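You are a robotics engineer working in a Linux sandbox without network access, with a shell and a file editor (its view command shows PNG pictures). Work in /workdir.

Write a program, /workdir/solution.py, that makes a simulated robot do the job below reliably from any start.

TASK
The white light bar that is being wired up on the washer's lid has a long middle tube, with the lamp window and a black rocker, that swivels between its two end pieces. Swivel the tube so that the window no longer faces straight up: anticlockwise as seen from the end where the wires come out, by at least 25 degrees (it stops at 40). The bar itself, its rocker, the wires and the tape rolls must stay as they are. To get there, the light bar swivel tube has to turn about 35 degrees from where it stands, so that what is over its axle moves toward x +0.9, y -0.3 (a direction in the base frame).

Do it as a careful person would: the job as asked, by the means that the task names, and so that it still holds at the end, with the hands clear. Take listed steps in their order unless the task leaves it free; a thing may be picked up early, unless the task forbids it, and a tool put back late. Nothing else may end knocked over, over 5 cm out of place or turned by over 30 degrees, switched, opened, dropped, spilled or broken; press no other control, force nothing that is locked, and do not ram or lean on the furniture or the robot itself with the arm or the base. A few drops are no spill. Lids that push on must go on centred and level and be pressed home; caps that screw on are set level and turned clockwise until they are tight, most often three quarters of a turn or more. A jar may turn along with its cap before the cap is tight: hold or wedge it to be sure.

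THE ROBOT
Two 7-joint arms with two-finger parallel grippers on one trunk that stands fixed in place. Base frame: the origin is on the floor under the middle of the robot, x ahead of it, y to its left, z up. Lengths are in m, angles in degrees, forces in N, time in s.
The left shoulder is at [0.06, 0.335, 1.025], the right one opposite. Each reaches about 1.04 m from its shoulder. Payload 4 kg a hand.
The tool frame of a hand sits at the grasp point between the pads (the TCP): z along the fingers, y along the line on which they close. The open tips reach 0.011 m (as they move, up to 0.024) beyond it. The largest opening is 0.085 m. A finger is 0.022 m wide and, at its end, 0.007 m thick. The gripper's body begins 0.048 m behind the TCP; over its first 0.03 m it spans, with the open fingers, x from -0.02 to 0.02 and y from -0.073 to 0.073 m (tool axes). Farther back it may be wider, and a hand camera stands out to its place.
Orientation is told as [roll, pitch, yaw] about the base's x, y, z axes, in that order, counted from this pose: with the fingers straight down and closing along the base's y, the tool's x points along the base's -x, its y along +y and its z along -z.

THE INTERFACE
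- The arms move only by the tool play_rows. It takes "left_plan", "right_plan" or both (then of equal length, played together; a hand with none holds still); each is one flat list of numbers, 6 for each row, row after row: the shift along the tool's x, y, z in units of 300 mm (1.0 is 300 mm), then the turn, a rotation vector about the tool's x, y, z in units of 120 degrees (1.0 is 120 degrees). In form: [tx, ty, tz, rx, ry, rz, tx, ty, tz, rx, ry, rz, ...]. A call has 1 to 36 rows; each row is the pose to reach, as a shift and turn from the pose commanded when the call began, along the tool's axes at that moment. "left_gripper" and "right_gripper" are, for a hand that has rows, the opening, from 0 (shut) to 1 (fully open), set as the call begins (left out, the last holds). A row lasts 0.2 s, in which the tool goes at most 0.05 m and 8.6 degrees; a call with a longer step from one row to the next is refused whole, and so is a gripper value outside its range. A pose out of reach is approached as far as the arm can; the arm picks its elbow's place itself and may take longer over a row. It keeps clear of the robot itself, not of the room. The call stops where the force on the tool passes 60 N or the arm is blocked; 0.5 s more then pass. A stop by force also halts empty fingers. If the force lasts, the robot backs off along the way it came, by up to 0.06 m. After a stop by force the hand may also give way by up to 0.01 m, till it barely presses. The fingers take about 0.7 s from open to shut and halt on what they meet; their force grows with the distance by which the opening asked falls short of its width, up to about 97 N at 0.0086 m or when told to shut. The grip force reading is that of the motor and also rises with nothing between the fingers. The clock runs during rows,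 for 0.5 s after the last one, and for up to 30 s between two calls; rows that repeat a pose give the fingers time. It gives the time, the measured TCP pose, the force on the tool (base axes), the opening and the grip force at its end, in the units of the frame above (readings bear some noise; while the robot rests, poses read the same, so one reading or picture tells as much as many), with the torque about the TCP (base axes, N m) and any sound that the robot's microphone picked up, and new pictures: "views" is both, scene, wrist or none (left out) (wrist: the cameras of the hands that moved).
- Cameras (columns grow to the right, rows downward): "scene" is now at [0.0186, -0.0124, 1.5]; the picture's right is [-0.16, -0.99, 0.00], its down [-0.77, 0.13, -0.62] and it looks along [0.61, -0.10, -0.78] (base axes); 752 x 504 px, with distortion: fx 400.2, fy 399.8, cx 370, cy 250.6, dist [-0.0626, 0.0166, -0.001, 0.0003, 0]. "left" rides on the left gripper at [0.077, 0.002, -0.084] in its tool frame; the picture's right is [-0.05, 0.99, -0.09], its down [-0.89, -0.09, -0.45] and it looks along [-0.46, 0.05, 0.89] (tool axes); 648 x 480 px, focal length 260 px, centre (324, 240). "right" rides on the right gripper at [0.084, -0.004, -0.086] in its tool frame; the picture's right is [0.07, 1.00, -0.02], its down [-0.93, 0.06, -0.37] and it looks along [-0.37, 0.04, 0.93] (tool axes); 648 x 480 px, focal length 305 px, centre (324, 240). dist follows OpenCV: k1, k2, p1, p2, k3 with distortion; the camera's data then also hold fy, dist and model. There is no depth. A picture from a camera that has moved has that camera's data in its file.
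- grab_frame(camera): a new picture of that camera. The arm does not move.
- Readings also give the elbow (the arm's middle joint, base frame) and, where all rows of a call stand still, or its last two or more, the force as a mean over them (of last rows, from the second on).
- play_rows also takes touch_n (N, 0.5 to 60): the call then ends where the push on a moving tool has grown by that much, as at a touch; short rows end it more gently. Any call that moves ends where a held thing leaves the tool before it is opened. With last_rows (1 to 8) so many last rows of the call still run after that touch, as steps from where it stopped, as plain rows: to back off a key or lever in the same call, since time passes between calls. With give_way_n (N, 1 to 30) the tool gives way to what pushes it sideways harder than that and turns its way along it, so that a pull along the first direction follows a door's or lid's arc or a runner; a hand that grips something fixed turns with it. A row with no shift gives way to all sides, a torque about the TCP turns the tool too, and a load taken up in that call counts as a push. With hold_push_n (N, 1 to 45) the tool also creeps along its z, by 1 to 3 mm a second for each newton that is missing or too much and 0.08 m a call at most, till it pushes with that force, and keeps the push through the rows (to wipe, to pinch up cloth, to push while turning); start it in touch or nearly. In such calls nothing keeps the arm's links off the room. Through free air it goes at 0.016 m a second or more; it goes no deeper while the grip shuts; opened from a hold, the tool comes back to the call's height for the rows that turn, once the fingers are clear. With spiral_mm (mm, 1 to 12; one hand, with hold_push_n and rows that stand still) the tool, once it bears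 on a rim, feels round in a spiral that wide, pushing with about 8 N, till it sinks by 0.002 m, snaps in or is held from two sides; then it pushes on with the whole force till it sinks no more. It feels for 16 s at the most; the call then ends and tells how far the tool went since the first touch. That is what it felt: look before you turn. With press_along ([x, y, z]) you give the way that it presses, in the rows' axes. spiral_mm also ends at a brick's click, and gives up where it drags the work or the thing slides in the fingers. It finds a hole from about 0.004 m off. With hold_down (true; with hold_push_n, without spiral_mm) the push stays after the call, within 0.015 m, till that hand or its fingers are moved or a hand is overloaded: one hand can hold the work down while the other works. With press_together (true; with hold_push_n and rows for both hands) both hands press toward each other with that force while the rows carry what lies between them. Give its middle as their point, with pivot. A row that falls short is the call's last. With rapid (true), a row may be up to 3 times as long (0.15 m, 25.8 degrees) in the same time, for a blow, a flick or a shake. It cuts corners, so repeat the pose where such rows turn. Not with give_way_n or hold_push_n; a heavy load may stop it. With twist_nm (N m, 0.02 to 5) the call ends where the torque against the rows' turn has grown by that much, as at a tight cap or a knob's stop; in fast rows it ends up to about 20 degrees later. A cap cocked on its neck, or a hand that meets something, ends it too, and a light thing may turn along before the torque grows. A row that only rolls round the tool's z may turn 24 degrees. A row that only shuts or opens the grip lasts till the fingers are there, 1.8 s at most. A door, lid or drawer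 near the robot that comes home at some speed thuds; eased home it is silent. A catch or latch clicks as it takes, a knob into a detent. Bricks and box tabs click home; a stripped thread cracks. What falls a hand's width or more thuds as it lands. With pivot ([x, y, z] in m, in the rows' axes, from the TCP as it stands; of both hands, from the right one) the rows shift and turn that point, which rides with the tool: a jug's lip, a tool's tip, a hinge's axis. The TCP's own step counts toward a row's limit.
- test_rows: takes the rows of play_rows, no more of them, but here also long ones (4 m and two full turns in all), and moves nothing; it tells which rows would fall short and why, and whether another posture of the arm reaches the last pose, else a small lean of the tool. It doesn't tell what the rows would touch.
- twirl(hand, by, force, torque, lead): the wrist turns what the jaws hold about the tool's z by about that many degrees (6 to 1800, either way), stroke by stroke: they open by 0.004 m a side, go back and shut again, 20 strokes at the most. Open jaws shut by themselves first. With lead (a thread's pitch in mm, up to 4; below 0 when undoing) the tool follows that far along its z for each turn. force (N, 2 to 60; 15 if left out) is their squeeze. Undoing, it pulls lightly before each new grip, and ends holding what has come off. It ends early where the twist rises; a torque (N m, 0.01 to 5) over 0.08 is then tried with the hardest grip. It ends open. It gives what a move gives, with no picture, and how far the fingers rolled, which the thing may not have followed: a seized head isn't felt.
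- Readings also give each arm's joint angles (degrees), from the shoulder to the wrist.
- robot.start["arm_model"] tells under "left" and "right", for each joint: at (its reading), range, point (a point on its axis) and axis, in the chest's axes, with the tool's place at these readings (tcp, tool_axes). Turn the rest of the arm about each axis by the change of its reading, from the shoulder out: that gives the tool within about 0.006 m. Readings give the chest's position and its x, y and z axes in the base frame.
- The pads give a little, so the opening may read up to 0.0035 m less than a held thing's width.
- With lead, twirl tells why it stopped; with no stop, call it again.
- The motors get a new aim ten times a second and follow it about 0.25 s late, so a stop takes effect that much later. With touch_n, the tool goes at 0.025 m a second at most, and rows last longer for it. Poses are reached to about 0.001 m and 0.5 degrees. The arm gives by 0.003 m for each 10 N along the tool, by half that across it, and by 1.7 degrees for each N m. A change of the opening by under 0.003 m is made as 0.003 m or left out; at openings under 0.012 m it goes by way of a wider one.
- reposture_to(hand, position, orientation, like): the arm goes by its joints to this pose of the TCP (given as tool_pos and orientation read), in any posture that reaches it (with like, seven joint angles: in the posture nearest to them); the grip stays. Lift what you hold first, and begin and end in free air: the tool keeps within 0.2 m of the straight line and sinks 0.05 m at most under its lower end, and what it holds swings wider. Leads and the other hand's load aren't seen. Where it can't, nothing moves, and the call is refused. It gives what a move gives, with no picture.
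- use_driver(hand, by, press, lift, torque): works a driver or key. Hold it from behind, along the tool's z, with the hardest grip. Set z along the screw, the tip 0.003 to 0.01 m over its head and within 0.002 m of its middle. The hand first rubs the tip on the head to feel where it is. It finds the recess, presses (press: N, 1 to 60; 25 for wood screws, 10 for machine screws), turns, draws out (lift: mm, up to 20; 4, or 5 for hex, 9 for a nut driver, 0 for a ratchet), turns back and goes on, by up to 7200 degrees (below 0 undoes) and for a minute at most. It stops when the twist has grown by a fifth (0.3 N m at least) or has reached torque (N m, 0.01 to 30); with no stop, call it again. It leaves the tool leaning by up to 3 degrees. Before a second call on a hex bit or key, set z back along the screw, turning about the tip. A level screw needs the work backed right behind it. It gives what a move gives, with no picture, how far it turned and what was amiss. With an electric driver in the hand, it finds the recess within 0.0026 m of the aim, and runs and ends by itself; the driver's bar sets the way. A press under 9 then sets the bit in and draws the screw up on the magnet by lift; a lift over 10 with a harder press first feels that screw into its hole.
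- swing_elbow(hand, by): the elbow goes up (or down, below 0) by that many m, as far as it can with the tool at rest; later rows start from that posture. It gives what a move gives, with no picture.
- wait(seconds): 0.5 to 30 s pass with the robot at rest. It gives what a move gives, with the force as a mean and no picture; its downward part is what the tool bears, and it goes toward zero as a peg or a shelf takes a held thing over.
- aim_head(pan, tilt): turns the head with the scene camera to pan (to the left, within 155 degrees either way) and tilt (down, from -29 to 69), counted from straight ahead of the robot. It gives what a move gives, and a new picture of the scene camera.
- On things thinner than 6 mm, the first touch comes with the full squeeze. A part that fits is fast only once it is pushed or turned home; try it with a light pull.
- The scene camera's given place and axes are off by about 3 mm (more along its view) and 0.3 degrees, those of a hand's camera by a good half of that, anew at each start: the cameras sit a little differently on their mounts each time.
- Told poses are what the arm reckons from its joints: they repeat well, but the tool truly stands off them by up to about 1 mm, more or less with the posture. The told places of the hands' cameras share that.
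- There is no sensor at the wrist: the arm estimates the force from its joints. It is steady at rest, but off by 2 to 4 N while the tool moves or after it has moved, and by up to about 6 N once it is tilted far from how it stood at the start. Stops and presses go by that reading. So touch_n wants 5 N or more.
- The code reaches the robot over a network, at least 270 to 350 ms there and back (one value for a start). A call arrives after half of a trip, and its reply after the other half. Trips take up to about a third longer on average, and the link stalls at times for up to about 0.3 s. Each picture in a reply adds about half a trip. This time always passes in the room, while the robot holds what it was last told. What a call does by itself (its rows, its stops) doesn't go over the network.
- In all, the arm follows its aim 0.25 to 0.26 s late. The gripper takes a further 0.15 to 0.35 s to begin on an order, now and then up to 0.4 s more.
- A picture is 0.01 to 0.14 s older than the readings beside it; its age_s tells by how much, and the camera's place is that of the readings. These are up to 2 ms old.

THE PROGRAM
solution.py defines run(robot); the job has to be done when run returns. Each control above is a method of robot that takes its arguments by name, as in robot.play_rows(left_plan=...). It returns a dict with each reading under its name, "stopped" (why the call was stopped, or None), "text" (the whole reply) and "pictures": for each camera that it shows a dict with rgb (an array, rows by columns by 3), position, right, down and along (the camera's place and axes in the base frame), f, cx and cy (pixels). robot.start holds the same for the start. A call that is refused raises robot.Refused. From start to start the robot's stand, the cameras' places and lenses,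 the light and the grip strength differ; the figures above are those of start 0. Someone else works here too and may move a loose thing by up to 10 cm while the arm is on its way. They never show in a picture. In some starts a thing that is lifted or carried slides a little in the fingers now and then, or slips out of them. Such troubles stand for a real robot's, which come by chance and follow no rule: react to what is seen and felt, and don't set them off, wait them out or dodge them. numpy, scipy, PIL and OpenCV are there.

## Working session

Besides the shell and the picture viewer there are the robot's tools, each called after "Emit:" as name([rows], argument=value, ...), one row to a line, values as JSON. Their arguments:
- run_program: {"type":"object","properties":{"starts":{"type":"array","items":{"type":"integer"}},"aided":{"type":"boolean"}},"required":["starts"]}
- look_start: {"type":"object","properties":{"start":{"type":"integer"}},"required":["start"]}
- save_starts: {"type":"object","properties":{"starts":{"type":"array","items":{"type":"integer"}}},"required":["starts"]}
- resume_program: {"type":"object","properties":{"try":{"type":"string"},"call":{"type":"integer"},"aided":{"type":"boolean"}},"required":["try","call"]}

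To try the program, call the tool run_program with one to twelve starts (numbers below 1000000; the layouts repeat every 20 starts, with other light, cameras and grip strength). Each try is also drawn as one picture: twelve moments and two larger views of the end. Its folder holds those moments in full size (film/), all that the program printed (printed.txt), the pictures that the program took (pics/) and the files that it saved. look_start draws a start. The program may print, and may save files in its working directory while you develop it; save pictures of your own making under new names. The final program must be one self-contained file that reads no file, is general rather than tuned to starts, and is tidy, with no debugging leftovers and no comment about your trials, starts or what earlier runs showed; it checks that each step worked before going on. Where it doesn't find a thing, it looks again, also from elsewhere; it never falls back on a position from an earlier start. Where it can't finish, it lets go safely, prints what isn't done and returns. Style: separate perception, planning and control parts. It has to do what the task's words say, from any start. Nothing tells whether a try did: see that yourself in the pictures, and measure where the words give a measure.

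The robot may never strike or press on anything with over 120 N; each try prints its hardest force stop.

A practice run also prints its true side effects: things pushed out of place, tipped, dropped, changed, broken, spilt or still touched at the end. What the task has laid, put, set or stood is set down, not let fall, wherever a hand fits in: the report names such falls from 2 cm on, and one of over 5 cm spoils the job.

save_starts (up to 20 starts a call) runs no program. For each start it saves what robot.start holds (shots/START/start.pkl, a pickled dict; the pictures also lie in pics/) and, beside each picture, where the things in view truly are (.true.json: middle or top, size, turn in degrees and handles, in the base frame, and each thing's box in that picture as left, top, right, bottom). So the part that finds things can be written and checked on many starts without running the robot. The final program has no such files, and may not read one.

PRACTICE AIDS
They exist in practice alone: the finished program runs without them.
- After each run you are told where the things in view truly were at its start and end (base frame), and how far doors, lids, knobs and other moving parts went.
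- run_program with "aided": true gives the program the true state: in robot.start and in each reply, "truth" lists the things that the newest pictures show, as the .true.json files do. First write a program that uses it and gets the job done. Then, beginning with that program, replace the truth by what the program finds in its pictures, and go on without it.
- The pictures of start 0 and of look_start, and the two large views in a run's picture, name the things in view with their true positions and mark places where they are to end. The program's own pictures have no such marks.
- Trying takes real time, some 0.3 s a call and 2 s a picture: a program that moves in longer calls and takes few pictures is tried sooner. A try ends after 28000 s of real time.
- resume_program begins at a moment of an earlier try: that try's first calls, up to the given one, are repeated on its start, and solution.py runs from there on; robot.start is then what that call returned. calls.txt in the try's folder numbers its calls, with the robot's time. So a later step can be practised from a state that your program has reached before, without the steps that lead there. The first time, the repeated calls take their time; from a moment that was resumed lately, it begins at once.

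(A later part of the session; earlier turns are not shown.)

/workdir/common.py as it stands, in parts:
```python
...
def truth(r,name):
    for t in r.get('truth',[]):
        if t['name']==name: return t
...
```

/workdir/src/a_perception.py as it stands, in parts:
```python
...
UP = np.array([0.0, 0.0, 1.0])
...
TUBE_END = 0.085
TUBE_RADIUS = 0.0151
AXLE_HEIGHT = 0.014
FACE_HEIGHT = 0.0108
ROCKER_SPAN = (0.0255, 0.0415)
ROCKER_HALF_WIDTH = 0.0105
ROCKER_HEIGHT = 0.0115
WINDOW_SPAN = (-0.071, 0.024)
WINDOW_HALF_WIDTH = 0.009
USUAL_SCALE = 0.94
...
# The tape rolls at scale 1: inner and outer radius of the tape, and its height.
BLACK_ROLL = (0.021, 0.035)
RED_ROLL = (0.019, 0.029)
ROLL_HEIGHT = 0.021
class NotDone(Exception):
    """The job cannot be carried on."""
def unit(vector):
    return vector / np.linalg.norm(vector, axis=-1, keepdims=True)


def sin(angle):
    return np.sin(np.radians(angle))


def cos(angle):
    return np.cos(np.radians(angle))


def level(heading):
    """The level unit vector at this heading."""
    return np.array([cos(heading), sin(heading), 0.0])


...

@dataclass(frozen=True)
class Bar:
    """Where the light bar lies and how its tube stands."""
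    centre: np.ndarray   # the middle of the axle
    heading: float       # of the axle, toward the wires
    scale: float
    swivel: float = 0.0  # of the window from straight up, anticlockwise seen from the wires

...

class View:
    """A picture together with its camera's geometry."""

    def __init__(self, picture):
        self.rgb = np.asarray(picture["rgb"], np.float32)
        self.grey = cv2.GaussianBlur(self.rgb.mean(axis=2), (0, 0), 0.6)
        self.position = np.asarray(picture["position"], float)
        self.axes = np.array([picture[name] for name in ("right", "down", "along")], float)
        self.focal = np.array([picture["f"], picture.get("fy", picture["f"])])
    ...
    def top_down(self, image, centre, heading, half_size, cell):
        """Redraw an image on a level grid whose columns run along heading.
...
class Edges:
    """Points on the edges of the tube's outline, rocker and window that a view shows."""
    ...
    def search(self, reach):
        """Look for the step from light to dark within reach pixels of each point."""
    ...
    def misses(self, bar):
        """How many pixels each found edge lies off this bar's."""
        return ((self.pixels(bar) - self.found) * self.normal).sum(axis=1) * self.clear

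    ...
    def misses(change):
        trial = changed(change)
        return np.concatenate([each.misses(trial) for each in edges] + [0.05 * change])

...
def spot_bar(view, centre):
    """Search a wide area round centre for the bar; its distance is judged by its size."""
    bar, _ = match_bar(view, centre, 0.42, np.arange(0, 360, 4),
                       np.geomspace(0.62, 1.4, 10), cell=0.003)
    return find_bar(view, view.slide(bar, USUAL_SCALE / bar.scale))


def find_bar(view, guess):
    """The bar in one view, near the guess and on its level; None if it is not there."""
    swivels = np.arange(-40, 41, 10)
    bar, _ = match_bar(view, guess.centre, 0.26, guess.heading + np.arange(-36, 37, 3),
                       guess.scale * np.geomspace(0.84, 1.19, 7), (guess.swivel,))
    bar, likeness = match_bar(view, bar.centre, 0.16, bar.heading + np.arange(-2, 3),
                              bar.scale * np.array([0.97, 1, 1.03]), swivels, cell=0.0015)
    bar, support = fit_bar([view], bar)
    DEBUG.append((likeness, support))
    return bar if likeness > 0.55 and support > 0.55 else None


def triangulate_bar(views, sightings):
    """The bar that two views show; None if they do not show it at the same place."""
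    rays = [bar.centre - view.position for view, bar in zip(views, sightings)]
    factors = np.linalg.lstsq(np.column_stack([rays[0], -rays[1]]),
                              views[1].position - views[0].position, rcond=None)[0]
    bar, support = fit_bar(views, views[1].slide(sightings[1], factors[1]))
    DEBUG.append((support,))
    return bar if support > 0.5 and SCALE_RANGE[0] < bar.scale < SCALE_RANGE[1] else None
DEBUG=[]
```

View /tmp/a.png

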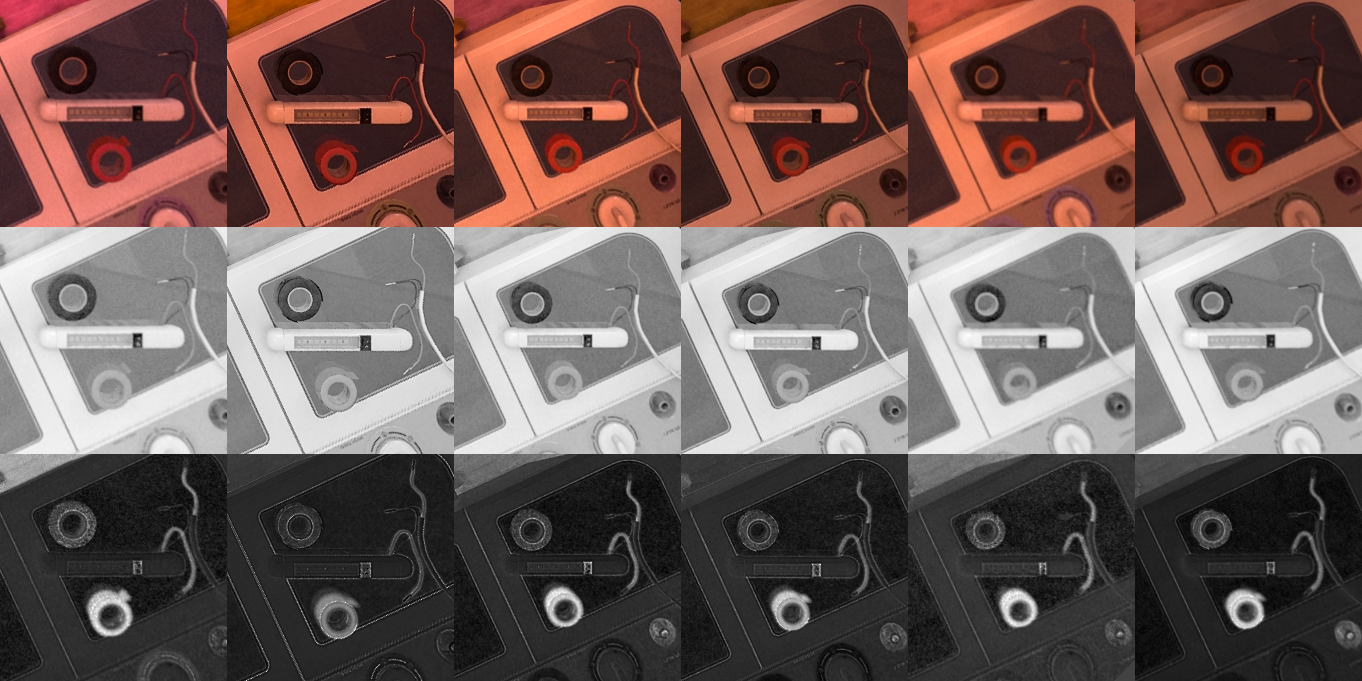

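```bash
cd /workdir; python3 - <<'E'
s=open('src/a_perception.py').read()
s=s.replace('''TUBE_RADIUS = 0.0151
AXLE_HEIGHT = 0.014
FACE_HEIGHT = 0.0108''','''TUBE_RADIUS = 0.0152
AXLE_HEIGHT = 0.014
FACE_HEIGHT = 0.0102''').replace('ROCKER_HALF_WIDTH = 0.0105\nROCKER_HEIGHT = 0.0115','ROCKER_HALF_WIDTH = 0.0111\nROCKER_HEIGHT = 0.0109').replace('(-0.071, 0.024)\nWINDOW_HALF_WIDTH = 0.009','(-0.0717, 0.024)\nWINDOW_HALF_WIDTH = 0.0092')
s=s.replace('''BLACK_ROLL = (0.021, 0.035)
RED_ROLL = (0.019, 0.029)''','''BLACK_ROLL = (0.020, 0.036)
RED_ROLL = (0.020, 0.030)''')
s=s.replace("    DEBUG.append((likeness, support))\n","").replace("    DEBUG.append((support,))\n","").replace("DEBUG=[]\n","")
s=s.replace('''class View:''','''@dataclass(frozen=True)
class TapeRoll:
    top: np.ndarray  # the middle of its upper face
    radius: float


class View:''')
s+='''

def still_there(view, bar):
    """Whether the tube's outline ahead of the fingers shows where the bar was last seen."""
    edges = Edges(bar, view)
    edges.search(10)
    ahead = (edges.part == "outline") & (edges.places[:, 0] > ROCKER_SPAN[1])
    return (edges.clear & (np.abs(edges.misses(bar)) < 5))[ahead].mean() > 0.6


def find_tape_rolls(view, bar):
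    """The tape rolls that show near the bar, by colour."""
    cell = 0.001
    steps = np.arange(-42, 43) * cell / bar.scale
    distance = np.hypot(*np.meshgrid(steps, steps))

    def ring(inner, outer):
        band = (distance > inner) & (distance < outer)
        return cv2.GaussianBlur(band.astype(np.float32), (0, 0), 1.0)

    colour = np.log(cv2.GaussianBlur(view.rgb, (0, 0), 1.0) + 15)
    core = ring(BLACK_ROLL[0] - 0.003, BLACK_ROLL[0])
    kinds = {"black": (np.log(view.grey + 6), core - ring(*BLACK_ROLL), BLACK_ROLL[1]),
             "red": (colour[..., 0] - colour[..., 1], ring(*RED_ROLL), RED_ROLL[1])}
    centre = bar.centre + UP * (ROLL_HEIGHT - AXLE_HEIGHT) * bar.scale
    rolls = {}
    for name, (image, pattern, radius) in kinds.items():
        drawing, places = view.top_down(image, centre, bar.heading, 0.19, cell)
        scores = cv2.matchTemplate(drawing, pattern, cv2.TM_CCOEFF_NORMED)
        _, score, _, (column, row) = cv2.minMaxLoc(scores)
        if score > 0.5:
            top = places[row + len(steps) // 2, column + len(steps) // 2]
            rolls[name] = TapeRoll(top, radius * bar.scale)
    return rolls
'''
open('src/a_perception.py','w').write(s)
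E
cat > src/b_planning.py <<'E'


# ----------------------------------------------------------------------------
# Planning
# ----------------------------------------------------------------------------

LEAST_SWIVEL = 25.0   # what the task asks for
ENOUGH_SWIVEL = 31.0  # leaves room for the error of measuring
GOAL_SWIVEL = 36.0    # short of the stop at 40
LONGEST_STROKE = 20   # a bar that rolls along this far still falls back on its foot
STEEPEST_ROLL = 22    # beyond it the lower finger would meet the lid

TIP_REACH = 0.0235    # of the fingertips beyond the TCP, at the tube's width
PAD_WIDTH = 0.022
TIP_THICKNESS = 0.007
FINGER_PLAY = 0.0055  # between the tube and each open finger
LID_GAP = 0.0025
TAPE_GAP = 0.003
VIEW_LEAN = 48.0


@dataclass(frozen=True)
class Pose:
    position: np.ndarray
    axes: np.ndarray  # the tool's x, y and z as columns

    def turned(self, point, rotation_vector):
        turn = Rotation.from_rotvec(rotation_vector).as_matrix()
        return Pose(point + turn @ (self.position - point), turn @ self.axes)

    def step_to(self, other):
        """The shift and the rotation vector to the other pose, in this one's axes."""
        return (self.axes.T @ (other.position - self.position),
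                Rotation.from_matrix(self.axes.T @ other.axes).as_rotvec(degrees=True))

    def path_to(self, other, step):
        """Even poses up to the other one, at most step and 6 degrees apart."""
        shift, turn = self.step_to(other)
        count = int(max(np.linalg.norm(shift) / step, np.linalg.norm(turn) / 6)) + 1
        return [Pose(self.position + self.axes @ shift * share,
                     self.axes @ Rotation.from_rotvec(turn * share, degrees=True).as_matrix())
                for share in np.arange(1, count + 1) / count]


class Arm:
    """What an arm reaches, and how it gives under a push."""

    def __init__(self, start, side):
        model = start["arm_model"][side]
        shoulder, elbow, wrist = np.array(model["point"])[1::2]
        self.shoulder = start["chest position"] + shoulder @ np.array(start["chest axes"])
        self.span = np.linalg.norm(elbow - shoulder) + np.linalg.norm(wrist - elbow)
        self.hand_length = np.linalg.norm(model["tcp"] - wrist)

    def reaches(self, pose):
        """Whether the pose can be reached with the elbow still a little bent."""
        wrist = pose.position - self.hand_length * pose.axes[:, 2]
        return np.linalg.norm(wrist - self.shoulder) < self.span - 0.008

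    def pressed(self, pose, depth):
        """The aim that presses down at pose: the stretched arm gives about its shoulder."""
        axis = np.cross(UP, pose.position - self.shoulder)
        return pose.turned(self.shoulder, axis * depth / (axis @ axis))


def tool_axes(heading, lean):
    """Fingers down and leaning toward heading, closing level, with the camera on top."""
    z = level(heading) * sin(lean) - UP * cos(lean)
    x = level(heading) * cos(lean) + UP * sin(lean)
    return np.column_stack([x, np.cross(z, x), z])


def pose_at_bar(bar, place, height, lean, roll):
    """The fingers astride the bar, all rolled about its axle.

    Their lowest corners are at place along the bar and at height over the axle.
    """
    axes = tool_axes(bar.heading, lean)
    corners = bar.centre + bar.along * place + UP * height
    upright = Pose(corners + axes @ (PAD_WIDTH / 2, 0, -TIP_REACH), axes)
    return upright.turned(bar.centre, bar.along * np.radians(roll))


def lookout_poses(arm, height):
    """Poses high in front of the robot from which the hand's camera sees the workplace."""
    middle = np.append(arm.shoulder[:2], max(height, arm.shoulder[2] + 0.05))
    return [Pose(middle + level(heading) * distance, tool_axes(heading, 45))
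            for distance, heading in ((0.58, 20), (0.72, 25), (0.65, 0), (0.5, 10))]


def viewing_pose(arm, bar, height, aside=0):
    """A look along the bar from as straight above as the arm reaches, or rolled aside of that."""
    place = -0.02 - 0.6 * height
    for roll in range(0, -31, -2):
        if arm.reaches(pose_at_bar(bar, place, height, VIEW_LEAN, roll)):
            return pose_at_bar(bar, place, height, VIEW_LEAN, roll - aside)
    raise NotDone("the light bar lies out of reach")


@dataclass(frozen=True)
class Stroke:
    """A grip on the tube, and the hand's roll at its beginning and its end."""
    bar: Bar
    place: float
    lean: float
    first: float
    last: float

    @property
    def width(self):
        return 2 * TUBE_RADIUS * self.bar.scale

    @property
    def opening(self):
        return self.width + 2 * FINGER_PLAY

    def pose(self, roll, lift=0.0):
        """The hand at this roll, its fingers as far round the tube as the lid allows."""
        steepest = max(abs(self.first), abs(self.last))
        dip = (self.width / 2 + TIP_THICKNESS) * sin(steepest)
        depth = (AXLE_HEIGHT * self.bar.scale - LID_GAP - dip) / cos(steepest)
        return pose_at_bar(self.bar, self.place, lift - min(depth, 0.005), self.lean, roll)


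def pads_fit(bar, place, lean):
    """Whether the pads meet the tube beside the window, off the rocker and the end piece."""
    front, back = place + PAD_WIDTH * cos(lean), place - 0.012 * sin(lean) / cos(lean)
    return back > 0.004 - TUBE_END * bar.scale and front < ROCKER_SPAN[0] * bar.scale - 0.004


def finger_outline(opening):
    """Points on the lower sides of both fingers and their links, in the tool's axes."""
    half = opening / 2
    outer = np.array([(-0.011, half + TIP_THICKNESS, TIP_REACH), (-0.011, half + 0.014, -0.014),
                      (-0.0135, half + 0.032, -0.025), (-0.02, 0.073, -0.07)])
    outer = np.concatenate([np.linspace(a, b, 8) for a, b in zip(outer, outer[1:])])
    inner = outer * (1, 0, 1) + (0, half, 0)
    finger = np.linspace(inner, outer, 3).reshape(-1, 3)
    return np.concatenate([finger, finger * (1, -1, 1)])


def tape_clearance(stroke, tape_rolls):
    """The least gap between the fingers and the tape rolls over a stroke."""
    outline = finger_outline(stroke.opening)
    poses = [stroke.pose(roll, lift) for roll in (stroke.first, stroke.last) for lift in (0, 0.012)]
    points = np.concatenate([pose.position + outline @ pose.axes.T for pose in poses])
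    gap = np.inf
    for tape in tape_rolls:
        x, y, z = (points - tape.top).T
        gap = min(gap, np.maximum(np.hypot(x, y) - tape.radius, z).min())
    return gap


def possible_strokes(arm, bar, turn):
    """Strokes of up to turn degrees that the arm reaches."""
    for place in np.arange(-0.06, 0.01, 0.005):
        for lean in np.arange(30, 61, 2.5):
            if not pads_fit(bar, place, lean):
                continue
            limit = next((roll for roll in range(STEEPEST_ROLL, -STEEPEST_ROLL, -1)
                          if arm.reaches(pose_at_bar(bar, place, 0, lean, roll))), -STEEPEST_ROLL)
            for first in range(-STEEPEST_ROLL, min(1, limit - 4), 2):
                yield Stroke(bar, place, lean, first, min(first + turn, limit))


def plan_stroke(arm, bar, tape_rolls):
    """The next stroke: long, upright, near the bar's middle and clear of the tape rolls."""
    missing = GOAL_SWIVEL - bar.swivel
    turn = missing / np.ceil(missing / LONGEST_STROKE)

    def merit(stroke, gap=np.inf):
        return (stroke.last - stroke.first + 600 * min(gap, 0.008) - 40 * abs(stroke.place)
                - 0.15 * max(-stroke.first, stroke.last) - 0.05 * abs(stroke.lean - 40))

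    best, best_merit = None, -np.inf
    for stroke in sorted(possible_strokes(arm, bar, turn), key=merit, reverse=True):
        if merit(stroke) <= best_merit:
            break
        gap = tape_clearance(stroke, tape_rolls)
        if gap > TAPE_GAP and merit(stroke, gap) > best_merit:
            best, best_merit = stroke, merit(stroke, gap)
    if best is None:
        raise NotDone("no grip on the tube is both in reach and clear of the tape rolls")
    return best
E
cat > src/c_control.py <<'E'


# ----------------------------------------------------------------------------
# Control
# ----------------------------------------------------------------------------

SIDE = "right"
ZERO_AXES = np.diag([-1.0, 1.0, -1.0])  # the tool's axes at orientation [0, 0, 0]
NEAR_VIEW, FAR_VIEW, WIDE_VIEW = 0.075, 0.14, 0.22  # heights of the fingers over the bar
HOVER = 0.03
EFFORTS = ((18.0, 35.0), (28.0, 60.0))  # push onto the lid and least squeeze, gentlest first
DEEPEST_PRESS = 0.028  # an aim much farther under the hand counts as a blocked arm
MOST_STROKES = 10


class Hand:
    """Moves one hand and keeps track of the pose that it was last told."""

    def __init__(self, robot, side):
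        self.robot, self.side = robot, side
        self.reply = robot.start
        self.aim = self.measured()

    def read(self, name):
        return self.reply[f"{self.side}_{name}"]

    def measured(self):
        turn = Rotation.from_euler("xyz", self.read("orientation"), degrees=True)
        return Pose(np.array(self.read("tool_pos")), turn.as_matrix() @ ZERO_AXES)

    def is_at(self, pose):
        shift, turn = self.measured().step_to(pose)
        return np.linalg.norm(shift) < 0.004 and np.linalg.norm(turn) < 2

    def look(self):
        return View(self.robot.grab_frame(camera=self.side)["pictures"][self.side])

    def play(self, poses, **options):
        """Go through the poses; tells whether nothing stopped the hand."""
        for begin in range(0, len(poses), 36):
            part = poses[begin:begin + 36]
            rows = [(shift / 0.3, turn / 120) for shift, turn in map(self.aim.step_to, part)]
            self.reply = self.robot.play_rows(**{f"{self.side}_plan": np.ravel(rows).tolist()},
                                              **options)
            if self.reply["stopped"]:
                self.aim = self.measured()
                return False
            self.aim = part[-1]
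        return True

    def move(self, goal, step=0.02, **options):
        """Go straight to the goal; tells whether the hand got there."""
        if self.play(self.aim.path_to(goal, step) + [goal], **options) and self.is_at(goal):
            return True
        self.aim = self.measured()
        return False

    def travel(self, goal, step=0.02):
        """Go straight to a goal in free air."""
        if not (self.move(goal, step) or self.move(goal, step / 2, touch_n=10)):
            raise NotDone("the arm does not get to where it has to be")

    def reposture(self, goal):
        """Go to a goal in free air by the joints; tells whether the hand got there."""
        angles = Rotation.from_matrix(goal.axes @ ZERO_AXES).as_euler("xyz", degrees=True)
        try:
            self.reply = self.robot.reposture_to(hand=self.side, position=goal.position.tolist(),
                                                 orientation=angles.tolist())
        except self.robot.Refused:
            return False
        arrived = not self.reply["stopped"] and self.is_at(goal)
        self.aim = goal if arrived else self.measured()
        return arrived

    def set_opening(self, width):
        share = float(np.clip(width / 0.085, 0, 1))
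        return self.play([self.aim] * 4, **{f"{self.side}_gripper": share})


class Job:
    """Finds the bar, then turns its tube stroke by stroke until the pictures show it done."""

    def __init__(self, robot):
        self.hand = Hand(robot, SIDE)
        self.arm = Arm(robot.start, SIDE)
        self.lookouts = lookout_poses(self.arm, self.hand.aim.position[2])
        self.bar = None
        self.tape_rolls = {}

    def look_at(self, bar, height, aside=0):
        self.hand.travel(viewing_pose(self.arm, bar, height, aside))
        return self.hand.look()

    def sightings(self):
        """Rough places of the bar, as seen from one lookout after the other."""
        for lookout in self.lookouts * 2:
            if self.hand.reposture(lookout):
                view = self.hand.look()
                bar = spot_bar(view, view.position + 0.45 * view.axes[2])
                if bar:
                    yield bar

    def measure(self, bar):
        """Close in on a roughly known bar until two pairs of views agree on it."""
        before = None
        for _ in range(5):
            height = NEAR_VIEW if before else FAR_VIEW
            views = [self.look_at(bar, height, aside) for aside in (35, 0)]
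            seen = [find_bar(view, bar) for view in views]
            if not any(seen):
                break
            found = triangulate_bar(views, seen) if all(seen) else None
            if found:
                for view in views:
                    self.tape_rolls.update(find_tape_rolls(view, found))
                if before and np.linalg.norm(found.centre - before.centre) < 0.004:
                    return found
            before, bar = found, found or seen[1] or seen[0]
        self.hand.travel(viewing_pose(self.arm, bar, WIDE_VIEW))
        return None

    def locate(self):
        self.bar = next(filter(None, map(self.measure, self.sightings())), None)
        if self.bar is None:
            raise NotDone("the light bar was not found")

    def inspect(self):
        """Measure the bar's place and swivel anew, following it if it has been moved."""
        for height in (FAR_VIEW, WIDE_VIEW, FAR_VIEW, WIDE_VIEW):
            view = self.look_at(self.bar, NEAR_VIEW)
            found = find_bar(view, self.bar)
            if found and np.linalg.norm(found.centre - self.bar.centre) < 0.015:
                self.bar = found
                self.tape_rolls.update(find_tape_rolls(view, found))
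                return
            self.bar = found or find_bar(self.look_at(self.bar, height), self.bar) or self.bar
        raise NotDone("the light bar is no longer to be seen")

    def reach_round(self, stroke):
        """Lower the open fingers astride the tube; tells whether they got there freely."""
        return (still_there(self.hand.look(), self.bar)
                and self.hand.move(stroke.pose(stroke.first), 0.004, touch_n=9))

    def pinch(self, stroke, squeeze):
        """Close on the tube until it is squeezed enough; tells whether it is held."""
        for short in (0.005, 0.0085, 0.012):
            self.hand.set_opening(stroke.width - short)
            if abs(self.hand.read("width") - stroke.width) > 0.004:
                return False
            if self.hand.read("finger_force") >= squeeze:
                break
        return True

    def press_and_roll(self, stroke, push):
        """Roll the held tube while pressing the bar onto the lid; tells whether it was rolled."""
        def aims(rolls, depths):
            return [self.arm.pressed(stroke.pose(roll), depth)
                    for roll, depth in np.broadcast(rolls, depths)]

        hand, trial = self.hand, 0.01
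        unloaded = hand.read("contact_force")[2]
        if not hand.play(aims(stroke.first, trial * np.array([0.3, 0.6, 1, 1, 1]))):
            return False
        borne = hand.read("contact_force")[2] - unloaded
        if borne < 4:
            hand.play(aims(stroke.first, [trial / 2, 0]))
            return False
        depth = min(trial * push / borne, DEEPEST_PRESS)
        return hand.play(aims(stroke.first, np.linspace(trial, depth, 4))
                         + aims(np.linspace(stroke.first, stroke.last, 12), depth)
                         + aims(stroke.last, depth * np.array([1, 1, 0.75, 0.5, 0.25, 0, 0])))

    def let_go(self, stroke):
        """Open the fingers a little and draw them out along the tube's sides."""
        hand = self.hand
        for extra in (0.0, 0.004):
            hand.set_opening(stroke.opening + extra)
            if hand.read("width") > stroke.width + 0.004:
                break
        else:
            raise NotDone("the fingers do not open")
        outward = unit(np.cross(hand.aim.axes[:, 1], self.bar.along))
        hand.travel(Pose(hand.aim.position + outward * 1.5 * HOVER, hand.aim.axes), 0.008)

    def make_stroke(self, stroke, push, squeeze):
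        """Grip, roll and let go; tells whether the hand rolled with the tube in its grip."""
        self.hand.set_opening(stroke.opening)
        self.hand.travel(stroke.pose(stroke.first, HOVER), 0.012)
        try:
            return (self.reach_round(stroke) and self.pinch(stroke, squeeze)
                    and self.press_and_roll(stroke, push))
        finally:
            self.let_go(stroke)
            self.hand.travel(viewing_pose(self.arm, self.bar, NEAR_VIEW))
            self.hand.set_opening(0.085)

    def swivel(self):
        setbacks = 0
        for _ in range(MOST_STROKES):
            if self.bar.swivel >= ENOUGH_SWIVEL:
                break
            stroke = plan_stroke(self.arm, self.bar, self.tape_rolls.values())
            rolled = self.make_stroke(stroke, *EFFORTS[min(setbacks, len(EFFORTS) - 1)])
            self.inspect()
            if rolled and self.bar.swivel - stroke.bar.swivel < 0.6 * (stroke.last - stroke.first):
                setbacks += 1
        if self.bar.swivel < LEAST_SWIVEL + 2:
            raise NotDone("the tube does not turn far enough")

    def clear_hand(self):
        if self.bar:
            self.hand.move(Pose(self.hand.aim.position + UP * 0.08 - self.bar.along * 0.08,
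                                self.hand.aim.axes))


def run(robot):
    job = Job(robot)
    try:
        job.locate()
        job.swivel()
        print(f"Done: the window is turned by {job.bar.swivel:.1f} degrees.")
    except (NotDone, robot.Refused) as reason:
        print(f"Not done: the tube is not swivelled as asked, because {reason}.")
    job.clear_hand()
E
cat > src/z_dev.py <<'E'


import pickle,time
_run=run; LOG=[]; REC=[]; LAST={}
np.set_printoptions(suppress=True,precision=1)
def _tr(r,name):
    for t in r.get('truth',[]) or []:
        if t['name']==name: return t
class _Proxy:
    def __init__(s,robot): s._r=robot; s.start=robot.start; s.Refused=robot.Refused
    def __getattr__(s,n):
        f=getattr(s._r,n)
        def g(**k):
            r=f(**k)
            if n=='grab_frame':
                REC.append(r)
                for t in r.get('truth',[]): LAST[t['name']]=t; LAST.setdefault('0'+t['name'],t)
            if r.get('stopped'): LOG.append('STOP '+r['stopped'])
            if 'right_joint angles' in r: LAST.setdefault('q',[]).append(r['right_joint angles']+[r['right_elbow'][2]*100])
            return r
        return g
def _err(b):
    T=LAST.get('light bar swivel tube')
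    if b is None or T is None: return str(b)
    mv={n[:5]:round(float(np.linalg.norm(np.array(LAST[n]['centre'])-LAST['0'+n]['centre']))*1000) for n in ('light bar','black insulating tape roll','red insulating tape roll') if n in LAST}
    return f"{b.axes()@(b.centre-T['pivot'])*1000} sw {b.swivel:.1f}/{-T['now']} moved {list(mv.values())}"
def _wrap(cls,name,fn):
    o=getattr(cls,name)
    def g(self,*a,**k):
        r=o(self,*a,**k); m=fn(self,r,*a)
        if m: LOG.append(m)
        return r
    setattr(cls,name,g)
def _rolls(j):
    return {n:(round(float(np.linalg.norm((t.top-LAST[n+' insulating tape roll']['centre'])[:2]))*1000) if n+' insulating tape roll' in LAST else '?') for n,t in j.tape_rolls.items()}
_wrap(Job,'locate',lambda j,r:f'locate {_err(j.bar)} pics {len(REC)} rolls {_rolls(j)}')
_wrap(Job,'inspect',lambda j,r:f'   -> {_err(j.bar)} {list(_rolls(j).values())}')
_wrap(Job,'reach_round',lambda j,r,s:None if r else 'REACH_ROUND FAILED')
_wrap(Job,'pinch',lambda j,r,s,q:LAST.__setitem__('pinch',f"pinch {r} {j.hand.read('width')-s.width:.4f} {j.hand.read('finger_force')}"))
_wrap(Job,'make_stroke',lambda j,r,s,*e:f"stroke {r} s{s.place:.3f} lean {s.lean} {s.first}..{s.last:.0f} gap {tape_clearance(s,j.tape_rolls.values())*1000:.0f} {e[0]} {LAST.get('pinch')}")
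def run(robot):
    try: _run(_Proxy(robot))
    finally:
        q=np.array(LAST['q']); LOG.append(f'min q4 {q[:,3].min()} |q6| {abs(q[:,5]).min()} elbow {q[:,7].min():.0f}')
        pickle.dump(REC,open('rec.pkl','wb')); open('log.txt','w').write('\n'.join(LOG).replace('\n   ->',' ->')+'\n')
E
cat src/a_perception.py src/b_planning.py src/c_control.py src/z_dev.py > solution.py
python3 - <<'E'
import sys,time,pickle; sys.path.insert(0,'/workdir')
from solution import *
from common import truth
print([ (s,c) for s in range(40) for c in ('right',) if 'dist' in pickle.load(open(f'shots/{s}/start.pkl','rb'))['pictures'][c]])
for s in (7,0,15):
    S=pickle.load(open(f'runs/005_start{s}/shots.pkl','rb')); arm=Arm(pickle.load(open(f'shots/{s}/start.pkl','rb')),'right')
    T=truth(S['orbit0'],'light bar swivel tube'); a=-np.array(T['axis'])
    b=Bar(np.array(T['pivot']),np.degrees(np.arctan2(a[1],a[0])),truth(S['orbit0'],'light bar')['size'][0]/0.223)
    R=find_tape_rolls(View(S['survey']['pictures']['right']),b)
    t=time.time(); k=plan_stroke(arm,b,R.values()); print(s,list(R),round(arm.span,4),round(k.place,3),k.lean,k.first,k.last,round(tape_clearance(k,R.values()),4),round(time.time()-t,1), np.cross(k.pose(0).axes[:,1],b.along))
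E
```

```text
[]
7 ['black', 'red'] 0.7352 -0.005 42.5 -22 -7 0.0031 0.4 [-0.  0.  1.]
0 ['black', 'red'] 0.7352 -0.005 57.5 -8 8 0.0032 0.4 [-0.  0.  1.]
15 ['black', 'red'] 0.7352 -0.005 37.5 -12 6.0 0.0074 0.1 [ 0. -0.  1.]
```

```bash
cd /workdir; sed -i 's/+ 600 \* min(gap, 0.008)/+ 1000 * min(gap, 0.007)/' src/b_planning.py; cat src/a_perception.py src/b_planning.py src/c_control.py src/z_dev.py > solution.py
cat > last.sh <<'E'
#!/bin/bash
cd /workdir/runs; n=$(ls | sort | tail -1 | cut -d_ -f1)
for d in ${n}_*; do echo "== $d"; cat $d/log.txt; done
E
chmod +x last.sh
```

```text
(no output)
```

Emit:
run_program(starts=[7,20,8,12], aided=true)

```text
start 7: the program ran to its end; ended at 113 s after 51 calls; force stops 0; side effects: none; picture: runs/009_start7/film.png
truly, at the start (base frame, m): light bar swivel tube middle [0.879, 0.034, 0.729], turned to -0.0 degrees (shut -40.0, open 40.0); multimeter dial middle [0.377, -0.184, 0.751], turned to 0.0 degrees (shut 0.0, open 120.0); red meter probe middle [0.511, -0.161, 0.722], turned -88.0 degrees; black wire offcut middle [0.479, -0.224, 0.717]; red wire offcut middle [0.531, -0.235, 0.717]; black meter probe middle [0.511, -0.128, 0.722], turned -88.0 degrees; red test lead middle [0.569, -0.246, 0.718]; black test lead middle [0.574, -0.249, 0.718]; white cable offcut middle [0.6, -0.222, 0.718]; multimeter middle [0.376, -0.17, 0.73], turned -88.0 degrees; first black tape strip middle [0.794, 0.025, 0.724], its own corners [[0.823, 0.034, 0.716], [0.779, -0.001, 0.716], [0.778, -0.001, 0.733], [0.823, 0.034, 0.733]], 8% lying open; red cable wire middle [0.84, 0.18, 0.717]; black insulating tape roll middle [0.808, 0.007, 0.724], turned -13.0 degrees; second black tape strip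 middle [0.806, -0.017, 0.724], its own corners [[0.779, -0.003, 0.716], [0.835, -0.008, 0.716], [0.835, -0.008, 0.733], [0.779, -0.003, 0.733]], 9% lying open
truly, at the end (base frame, m): light bar swivel tube middle [0.876, 0.036, 0.729], turned to -34.8 degrees (shut -40.0, open 40.0); second black tape strip middle [0.806, -0.017, 0.724], its own corners [[0.779, -0.003, 0.716], [0.835, -0.008, 0.716], [0.835, -0.008, 0.733], [0.779, -0.003, 0.733]], 9% lying open; black insulating tape roll middle [0.808, 0.007, 0.724], turned -13.0 degrees; spin tub lid middle [0.881, -0.191, 0.709], turned to -0.0 degrees (shut 0.0, open 104.0); first black tape strip middle [0.794, 0.025, 0.724], its own corners [[0.823, 0.034, 0.716], [0.779, -0.001, 0.716], [0.778, -0.001, 0.733], [0.823, 0.034, 0.733]], 8% lying open; light bar middle [0.876, 0.036, 0.728], turned -114.0 degrees; first red tape strip middle [0.925, 0.008, 0.724], its own corners [[0.937, 0.037, 0.716], [0.934, -0.02, 0.716], [0.934, -0.02, 0.732], [0.937, 0.037, 0.732]], 10% lying open; red insulating tape roll middle [0.943, 0.005, 0.724], turned -68.0 degrees; light bar rocker switch middle [0.894, 0.06, 0.738], turned to -12.0 degrees (shut -12.0, open 12.0); second red tape strip middle [0.959, -0.003, 0.724], its own corners [[0.936, -0.02, 0.716], [0.959, 0.026, 0.716], [0.959, 0.026, 0.732], [0.936, -0.02, 0.732]], 10% lying open; wash tub lid middle [0.877, 0.107, 0.709], turned to -0.0 degrees (shut 0.0, open 104.0); white cable offcut middle [0.6, -0.222, 0.718]; wash selector dial middle [1.069, -0.072, 0.731], turned to 0.0 degrees (shut -90.0, open 90.0); spin timer dial middle [1.072, -0.188, 0.731], turned to 0.0 degrees (shut 0.0, open 270.0); red lamp lead middle [0.908, 0.136, 0.718]; black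 lamp lead middle [0.876, 0.149, 0.717]
truly, parts that move: light bar swivel tube turns from -40 (shut) to 40 (open) degrees: -0 at the start, -34.8 to -0 on the way, -34.8 at the end; multimeter dial turns from 0 (shut) to 120 (open) degrees: 0 at the start, 0 to 0 on the way, 0 at the end; light bar rocker switch turns from -12 (shut) to 12 (open) degrees: -12 at the start, -12 to -12 on the way, -12 at the end; wash tub lid turns from 0 (shut) to 104 (open) degrees: -0 at the start, -0 to -0 on the way, -0 at the end; spin tub lid turns from 0 (shut) to 104 (open) degrees: -0 at the start, -0 to -0 on the way, -0 at the end; wash selector dial turns from -90 (shut) to 90 (open) degrees: 0 at the start, 0 to 0 on the way, 0 at the end; wash timer dial turns from 0 (shut) to 300 (open) degrees: 0 at the start, 0 to 0 on the way, 0 at the end; spin timer dial turns from 0 (shut) to 270 (open) degrees: 0 at the start, 0 to 0 on the way, 0 at the end
Done: the window is turned by 35.5 degrees.

start 20: the program ran to its end; ended at 88 s after 39 calls; force stops 0; side effects: none; picture: runs/009_start20/film.png
truly, at the start (base frame, m): light bar swivel tube middle [0.842, 0.084, 0.829], turned to -0.0 degrees (shut -40.0, open 40.0); black meter probe middle [0.433, -0.129, 0.821], turned -84.0 degrees; red meter probe middle [0.436, -0.167, 0.821], turned -84.0 degrees; multimeter dial middle [0.293, -0.202, 0.854], turned to 0.0 degrees (shut 0.0, open 120.0); black wire offcut middle [0.411, -0.24, 0.815]; red wire offcut middle [0.471, -0.248, 0.815]; multimeter middle [0.291, -0.186, 0.83], turned -84.0 degrees; white cable offcut middle [0.548, -0.227, 0.816]; red test lead middle [0.515, -0.257, 0.816]; black test lead middle [0.521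, -0.26, 0.816]; second black tape strip middle [0.764, 0.02, 0.824], its own corners [[0.733, 0.033, 0.814], [0.798, 0.031, 0.815], [0.797, 0.032, 0.833], [0.733, 0.033, 0.834]], 12% lying open
truly, at the end (base frame, m): light bar swivel tube middle [0.837, 0.085, 0.829], turned to -33.6 degrees (shut -40.0, open 40.0); second black tape strip middle [0.764, 0.02, 0.824], its own corners [[0.733, 0.033, 0.814], [0.798, 0.031, 0.815], [0.797, 0.032, 0.833], [0.733, 0.033, 0.834]], 12% lying open; black insulating tape roll middle [0.764, 0.047, 0.824], turned -9.0 degrees; first black tape strip middle [0.746, 0.068, 0.824], its own corners [[0.779, 0.08, 0.814], [0.731, 0.037, 0.814], [0.73, 0.037, 0.834], [0.779, 0.08, 0.833]], 12% lying open; light bar middle [0.837, 0.085, 0.828], turned -109.0 degrees; spin tub lid middle [0.863, -0.17, 0.807], turned to -0.0 degrees (shut 0.0, open 104.0); first red tape strip middle [0.894, 0.058, 0.823], its own corners [[0.895, 0.092, 0.815], [0.908, 0.027, 0.815], [0.909, 0.027, 0.833], [0.9, 0.093, 0.832]], 13% lying open; light bar rocker switch middle [0.855, 0.114, 0.839], turned to -12.0 degrees (shut -12.0, open 12.0); red insulating tape roll middle [0.916, 0.056, 0.824], turned -65.0 degrees; second red tape strip middle [0.936, 0.048, 0.823], its own corners [[0.912, 0.027, 0.814], [0.934, 0.081, 0.814], [0.934, 0.081, 0.832], [0.912, 0.026, 0.832]], 10% lying open; wash tub lid middle [0.834, 0.166, 0.807], turned to -0.0 degrees (shut 0.0, open 104.0); wash selector dial middle [1.065, -0.021, 0.832], turned to 0.0 degrees (shut -90.0, open 90.0); red lamp lead middle [0.865, 0.201, 0.816]; black lamp lead middle [0.828, 0.213, 0.815]; white cable offcut middle [0.548, -0.227, 0.816]; black cable wire middle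 [0.803, 0.231, 0.815]
truly, parts that move: light bar swivel tube turns from -40 (shut) to 40 (open) degrees: -0 at the start, -33.6 to -0 on the way, -33.6 at the end; multimeter dial turns from 0 (shut) to 120 (open) degrees: 0 at the start, 0 to 0 on the way, 0 at the end; spin tub lid turns from 0 (shut) to 104 (open) degrees: -0 at the start, -0 to -0 on the way, -0 at the end; light bar rocker switch turns from -12 (shut) to 12 (open) degrees: -12 at the start, -12 to -12 on the way, -12 at the end; wash tub lid turns from 0 (shut) to 104 (open) degrees: -0 at the start, -0 to -0 on the way, -0 at the end; wash timer dial turns from 0 (shut) to 300 (open) degrees: 0 at the start, 0 to 0 on the way, 0 at the end; wash selector dial turns from -90 (shut) to 90 (open) degrees: 0 at the start, 0 to 0 on the way, 0 at the end
Done: the window is turned by 33.8 degrees.

start 8: the program ran to its end; ended at 88 s after 39 calls; force stops 0; side effects: none; picture: runs/009_start8/film.png
truly, at the start (base frame, m): light bar swivel tube middle [0.888, -0.008, 0.735], turned to -0.0 degrees (shut -40.0, open 40.0); multimeter dial middle [0.377, -0.198, 0.757], turned to 0.0 degrees (shut 0.0, open 120.0); black wire offcut middle [0.476, -0.244, 0.723]; red meter probe middle [0.509, -0.183, 0.729], turned -91.0 degrees; red wire offcut middle [0.528, -0.257, 0.723]; red test lead middle [0.565, -0.27, 0.725]; black meter probe middle [0.509, -0.15, 0.729], turned -91.0 degrees; black test lead middle [0.57, -0.273, 0.725]; multimeter middle [0.377, -0.184, 0.736], turned -91.0 degrees; white cable offcut middle [0.597, -0.248, 0.724]
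truly, at the end (base frame, m): light bar swivel tube middle [0.89, -0.007, 0.735], turned to -33.6 degrees (shut -40.0, open 40.0); second black tape strip middle [0.813, -0.054, 0.731], its own corners [[0.787, -0.039, 0.723], [0.842, -0.047, 0.723], [0.842, -0.047, 0.739], [0.786, -0.04, 0.739]], 9% lying open; black insulating tape roll middle [0.816, -0.031, 0.731], turned -16.0 degrees; spin tub lid middle [0.878, -0.232, 0.716], turned to -0.0 degrees (shut 0.0, open 104.0); first black tape strip middle [0.802, -0.012, 0.731], its own corners [[0.832, -0.005, 0.723], [0.786, -0.038, 0.723], [0.786, -0.038, 0.739], [0.832, -0.005, 0.739]], 8% lying open; light bar middle [0.889, -0.007, 0.734], turned -117.0 degrees; first red tape strip middle [0.932, -0.036, 0.73], its own corners [[0.945, -0.008, 0.723], [0.94, -0.064, 0.723], [0.94, -0.064, 0.738], [0.945, -0.008, 0.738]], 10% lying open; red insulating tape roll middle [0.95, -0.04, 0.73], turned -71.0 degrees; light bar rocker switch middle [0.909, 0.017, 0.745], turned to -12.0 degrees (shut -12.0, open 12.0); second red tape strip middle [0.965, -0.049, 0.73], its own corners [[0.942, -0.065, 0.723], [0.967, -0.02, 0.723], [0.967, -0.02, 0.738], [0.942, -0.065, 0.738]], 10% lying open; wash tub lid middle [0.89, 0.065, 0.716], turned to -0.0 degrees (shut 0.0, open 104.0); wash selector dial middle [1.071, -0.123, 0.738], turned to 0.0 degrees (shut -90.0, open 90.0); white cable offcut middle [0.597, -0.248, 0.724]; spin timer dial middle [1.068, -0.239, 0.738], turned to 0.0 degrees (shut 0.0, open 270.0); red lamp lead middle [0.925, 0.091, 0.724]; black lamp lead middle [0.892, 0.105, 0.724]
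truly, parts that move: light bar swivel tube turns from -40 (shut) to 40 (open) degrees: -0 at the start, -33.6 to -0 on the way, -33.6 at the end; multimeter dial turns from 0 (shut) to 120 (open) degrees: 0 at the start, 0 to 0 on the way, 0 at the end; light bar rocker switch turns from -12 (shut) to 12 (open) degrees: -12 at the start, -12 to -12 on the way, -12 at the end; wash tub lid turns from 0 (shut) to 104 (open) degrees: -0 at the start, -0 to -0 on the way, -0 at the end; spin tub lid turns from 0 (shut) to 104 (open) degrees: -0 at the start, -0 to -0 on the way, -0 at the end; wash selector dial turns from -90 (shut) to 90 (open) degrees: 0 at the start, 0 to 0 on the way, 0 at the end; wash timer dial turns from 0 (shut) to 300 (open) degrees: 0 at the start, 0 to 0 on the way, 0 at the end; spin timer dial turns from 0 (shut) to 270 (open) degrees: 0 at the start, 0 to 0 on the way, 0 at the end
Done: the window is turned by 34.2 degrees.

start 12: the program ran to its end; ended at 82 s after 37 calls; force stops 0; side effects: none; picture: runs/009_start12/film.png
truly, at the start (base frame, m): light bar swivel tube middle [0.8, -0.113, 0.813], turned to -0.0 degrees (shut -40.0, open 40.0); white cable offcut middle [0.47, -0.369, 0.801]; black test lead middle [0.439, -0.396, 0.801]; red test lead middle [0.433, -0.393, 0.801]; red wire offcut middle [0.393, -0.377, 0.8]; red meter probe middle [0.37, -0.294, 0.806], turned -93.0 degrees; black meter probe middle [0.372, -0.257, 0.806], turned -93.0 degrees; black wire offcut middle [0.336, -0.361, 0.8]; multimeter dial middle [0.227, -0.307, 0.837], turned to 0.0 degrees (shut 0.0, open 120.0); multimeter middle [0.228, -0.291, 0.814], turned -93.0 degrees; second black tape strip middle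 [0.716, -0.162, 0.808], its own corners [[0.687, -0.144, 0.799], [0.748, -0.154, 0.799], [0.748, -0.154, 0.817], [0.687, -0.144, 0.817]], 9% lying open; spin tub lid middle [0.782, -0.361, 0.792], turned to -0.0 degrees (shut 0.0, open 104.0); black insulating tape roll middle [0.72, -0.136, 0.808], turned -18.0 degrees; first black tape strip middle [0.706, -0.114, 0.808], its own corners [[0.738, -0.107, 0.799], [0.687, -0.142, 0.799], [0.686, -0.142, 0.817], [0.738, -0.107, 0.817]], 8% lying open
truly, at the end (base frame, m): light bar swivel tube middle [0.799, -0.112, 0.813], turned to -37.3 degrees (shut -40.0, open 40.0); second black tape strip middle [0.716, -0.162, 0.808], its own corners [[0.687, -0.144, 0.799], [0.748, -0.154, 0.799], [0.748, -0.154, 0.817], [0.687, -0.144, 0.817]], 9% lying open; black insulating tape roll middle [0.72, -0.136, 0.808], turned -18.0 degrees; first black tape strip middle [0.706, -0.114, 0.808], its own corners [[0.738, -0.107, 0.799], [0.687, -0.142, 0.799], [0.686, -0.142, 0.817], [0.738, -0.107, 0.817]], 8% lying open; spin tub lid middle [0.782, -0.361, 0.792], turned to -0.0 degrees (shut 0.0, open 104.0); light bar middle [0.799, -0.112, 0.812], turned -118.0 degrees; first red tape strip middle [0.848, -0.145, 0.808], its own corners [[0.864, -0.114, 0.799], [0.856, -0.176, 0.799], [0.856, -0.177, 0.816], [0.864, -0.114, 0.816]], 10% lying open; red insulating tape roll middle [0.868, -0.15, 0.808], turned -73.0 degrees; light bar rocker switch middle [0.821, -0.086, 0.823], turned to -12.0 degrees (shut -12.0, open 12.0); second red tape strip middle [0.885, -0.16, 0.808], its own corners [[0.858, -0.177, 0.799], [0.887, -0.129, 0.799], [0.887, -0.129, 0.816], [0.858, -0.177, 0.816]], 9% lying open; wash tub lid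 middle [0.805, -0.032, 0.792], turned to -0.0 degrees (shut 0.0, open 104.0); wash selector dial middle [1.0, -0.247, 0.816], turned to 0.0 degrees (shut -90.0, open 90.0); red lamp lead middle [0.842, -0.004, 0.8]; black lamp lead middle [0.808, 0.013, 0.8]; white cable offcut middle [0.47, -0.369, 0.801]; spin timer dial middle [0.993, -0.375, 0.816], turned to 0.0 degrees (shut 0.0, open 270.0)
truly, parts that move: light bar swivel tube turns from -40 (shut) to 40 (open) degrees: -0 at the start, -37.3 to -0 on the way, -37.3 at the end; multimeter dial turns from 0 (shut) to 120 (open) degrees: 0 at the start, 0 to 0 on the way, 0 at the end; spin tub lid turns from 0 (shut) to 104 (open) degrees: -0 at the start, -0 to -0 on the way, -0 at the end; light bar rocker switch turns from -12 (shut) to 12 (open) degrees: -12 at the start, -12 to -12 on the way, -12 at the end; wash tub lid turns from 0 (shut) to 104 (open) degrees: -0 at the start, -0 to -0 on the way, -0 at the end; wash selector dial turns from -90 (shut) to 90 (open) degrees: 0 at the start, 0 to 0 on the way, 0 at the end; spin timer dial turns from 0 (shut) to 270 (open) degrees: 0 at the start, 0 to 0 on the way, 0 at the end
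Done: the window is turned by 36.1 degrees.
```

```bash
/workdir/last.sh
```

```text
== 009_start12
locate [ 0.5 -0.7  0.5] sw -0.5/0.0 moved [0, 0, 0] pics 5 rolls {'black': 2, 'red': 6}
stroke True s-0.000 lean 40.0 -10..8 gap 11 18.0 pinch True -0.0005 39.5 -> [-0.1  0.1  0.5] sw 17.6/18.5 moved [1, 0, 0] [2, 6]
stroke True s-0.000 lean 40.0 -10..8 gap 10 18.0 pinch True 0.0003 41.9 -> [-0.  -1.   0.5] sw 36.1/37.3 moved [1, 0, 0] [2, 6]
min q4 41.0 |q6| 15.6 elbow 114
== 009_start20
locate [-0.6 -2.1  1.3] sw -0.6/0.0 moved [0, 0, 0] pics 5 rolls {'black': 1, 'red': 5}
stroke True s-0.005 lean 50.0 -14..2 gap 3 18.0 pinch True -0.0004 38.6 -> [ 0.4 -1.6  1.3] sw 16.4/16.3 moved [3, 0, 0] [1, 4]
stroke True s-0.005 lean 42.5 -20..-3 gap 3 18.0 pinch True -0.0002 48.4 -> [-0.2 -2.2  1.3] sw 33.8/33.6 moved [5, 0, 0] [2, 5]
min q4 15.4 |q6| 5.6 elbow 109
== 009_start7
locate [-2.  -0.9  1.7] sw -1.4/0.0 moved [0, 0, 0] pics 5 rolls {'black': 4, 'red': 6}
stroke True s-0.000 lean 42.5 -22..-8 gap 4 18.0 pinch True -0.0000 35.0 -> [-1.9 -1.   1.7] sw 14.2/13.8 moved [1, 0, 0] [4, 7]
stroke True s-0.000 lean 40.0 -20..-9 gap 7 18.0 pinch True -0.0001 35.1 -> [-2.  -0.7  1.7] sw 25.9/24.9 moved [3, 0, 0] [4, 6]
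stroke True s-0.000 lean 37.5 -22..-12 gap 7 18.0 pinch True -0.0009 56.2 -> [-2.  -0.6  1.7] sw 35.5/34.8 moved [4, 0, 0] [4, 7]
min q4 19.8 |q6| 12.4 elbow 105
== 009_start8
locate [1.5 1.  1.8] sw -1.9/0.0 moved [0, 0, 0] pics 5 rolls {'black': 2, 'red': 3}
stroke True s-0.000 lean 45.0 -22..-5 gap 3 18.0 pinch True 0.0006 63.5 -> [1.5 1.4 1.8] sw 19.1/18.5 moved [0, 0, 0] [2, 3]
stroke True s-0.000 lean 40.0 -22..-8 gap 6 18.0 pinch True -0.0000 63.8 -> [1.2 2.  1.8] sw 34.2/33.6 moved [1, 0, 0] [2, 3]
min q4 19.0 |q6| 14.5 elbow 103
```

```bash
cd /workdir; python3 - <<'E'
s=open('src/c_control.py').read()
s=s.replace('''            if found and np.linalg.norm(found.centre - self.bar.centre) < 0.015:
                self.bar = found
''','''            if found and np.linalg.norm(found.centre - self.bar.centre) < 0.015:
                self.bar = updated(self.bar, found)
''')
open('src/c_control.py','w').write(s)
s=open('src/a_perception.py').read()
s=s.replace('''def still_there(''','''def updated(bar, found):
    """The bar as found anew, but at its known place if it seems only a little off it.

    The fingers centre the loose bar, so following such a shift would walk it
    along by the camera's own error with every grip.
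    """
    shift = np.linalg.norm(found.centre - bar.centre)
    if shift < 0.0045 and abs(found.heading - bar.heading) < 2:
        return replace(bar, swivel=found.swivel)
    return found


def still_there(''')
s=s.replace('''    edges.search(10)
    ahead = (edges.part == "outline") & (edges.places[:, 0] > ROCKER_SPAN[1])
    return (edges.clear & (np.abs(edges.misses(bar)) < 5))[ahead].mean() > 0.6''','''    edges.search(12)
    ahead = (edges.part == "outline") & (edges.places[:, 0] > ROCKER_SPAN[1])
    return (edges.clear & (np.abs(edges.misses(bar)) < 10))[ahead].mean() > 0.7''')
open('src/a_perception.py','w').write(s)
E
sed -i 's/^LID_GAP = 0.0025/LID_GAP = 0.002/' src/b_planning.py
cat > src/z_probe.py <<'E'
_par=Job.press_and_roll
def _probe(self,stroke,push):
    Job.press_and_roll=_par
    h=self.hand; f=stroke.first+6; F0=h.read('contact_force')[2]
    h.play([stroke.pose(stroke.first+k) for k in (2,4,6)])
    out=[]
    for mm in (0,3,5,7,9,12,15,19,24):
        h.play([self.arm.pressed(stroke.pose(f),mm/1000)]*3,views='wrist')
        t=_tr(h.reply,'light bar'); out.append((mm,round(h.read('contact_force')[2]-F0),t and t['tilt']))
        if t and t['tilt']<=1: break
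    h.play([self.arm.pressed(stroke.pose(f),mm/1000*k) for k in (.6,.3,0,0)])
    LOG.append(f'PROBE {out}')
    return False
Job.press_and_roll=_probe
E
cat src/a_perception.py src/b_planning.py src/c_control.py src/z_dev.py src/z_probe.py > solution.py
```

```text
(no output)
```

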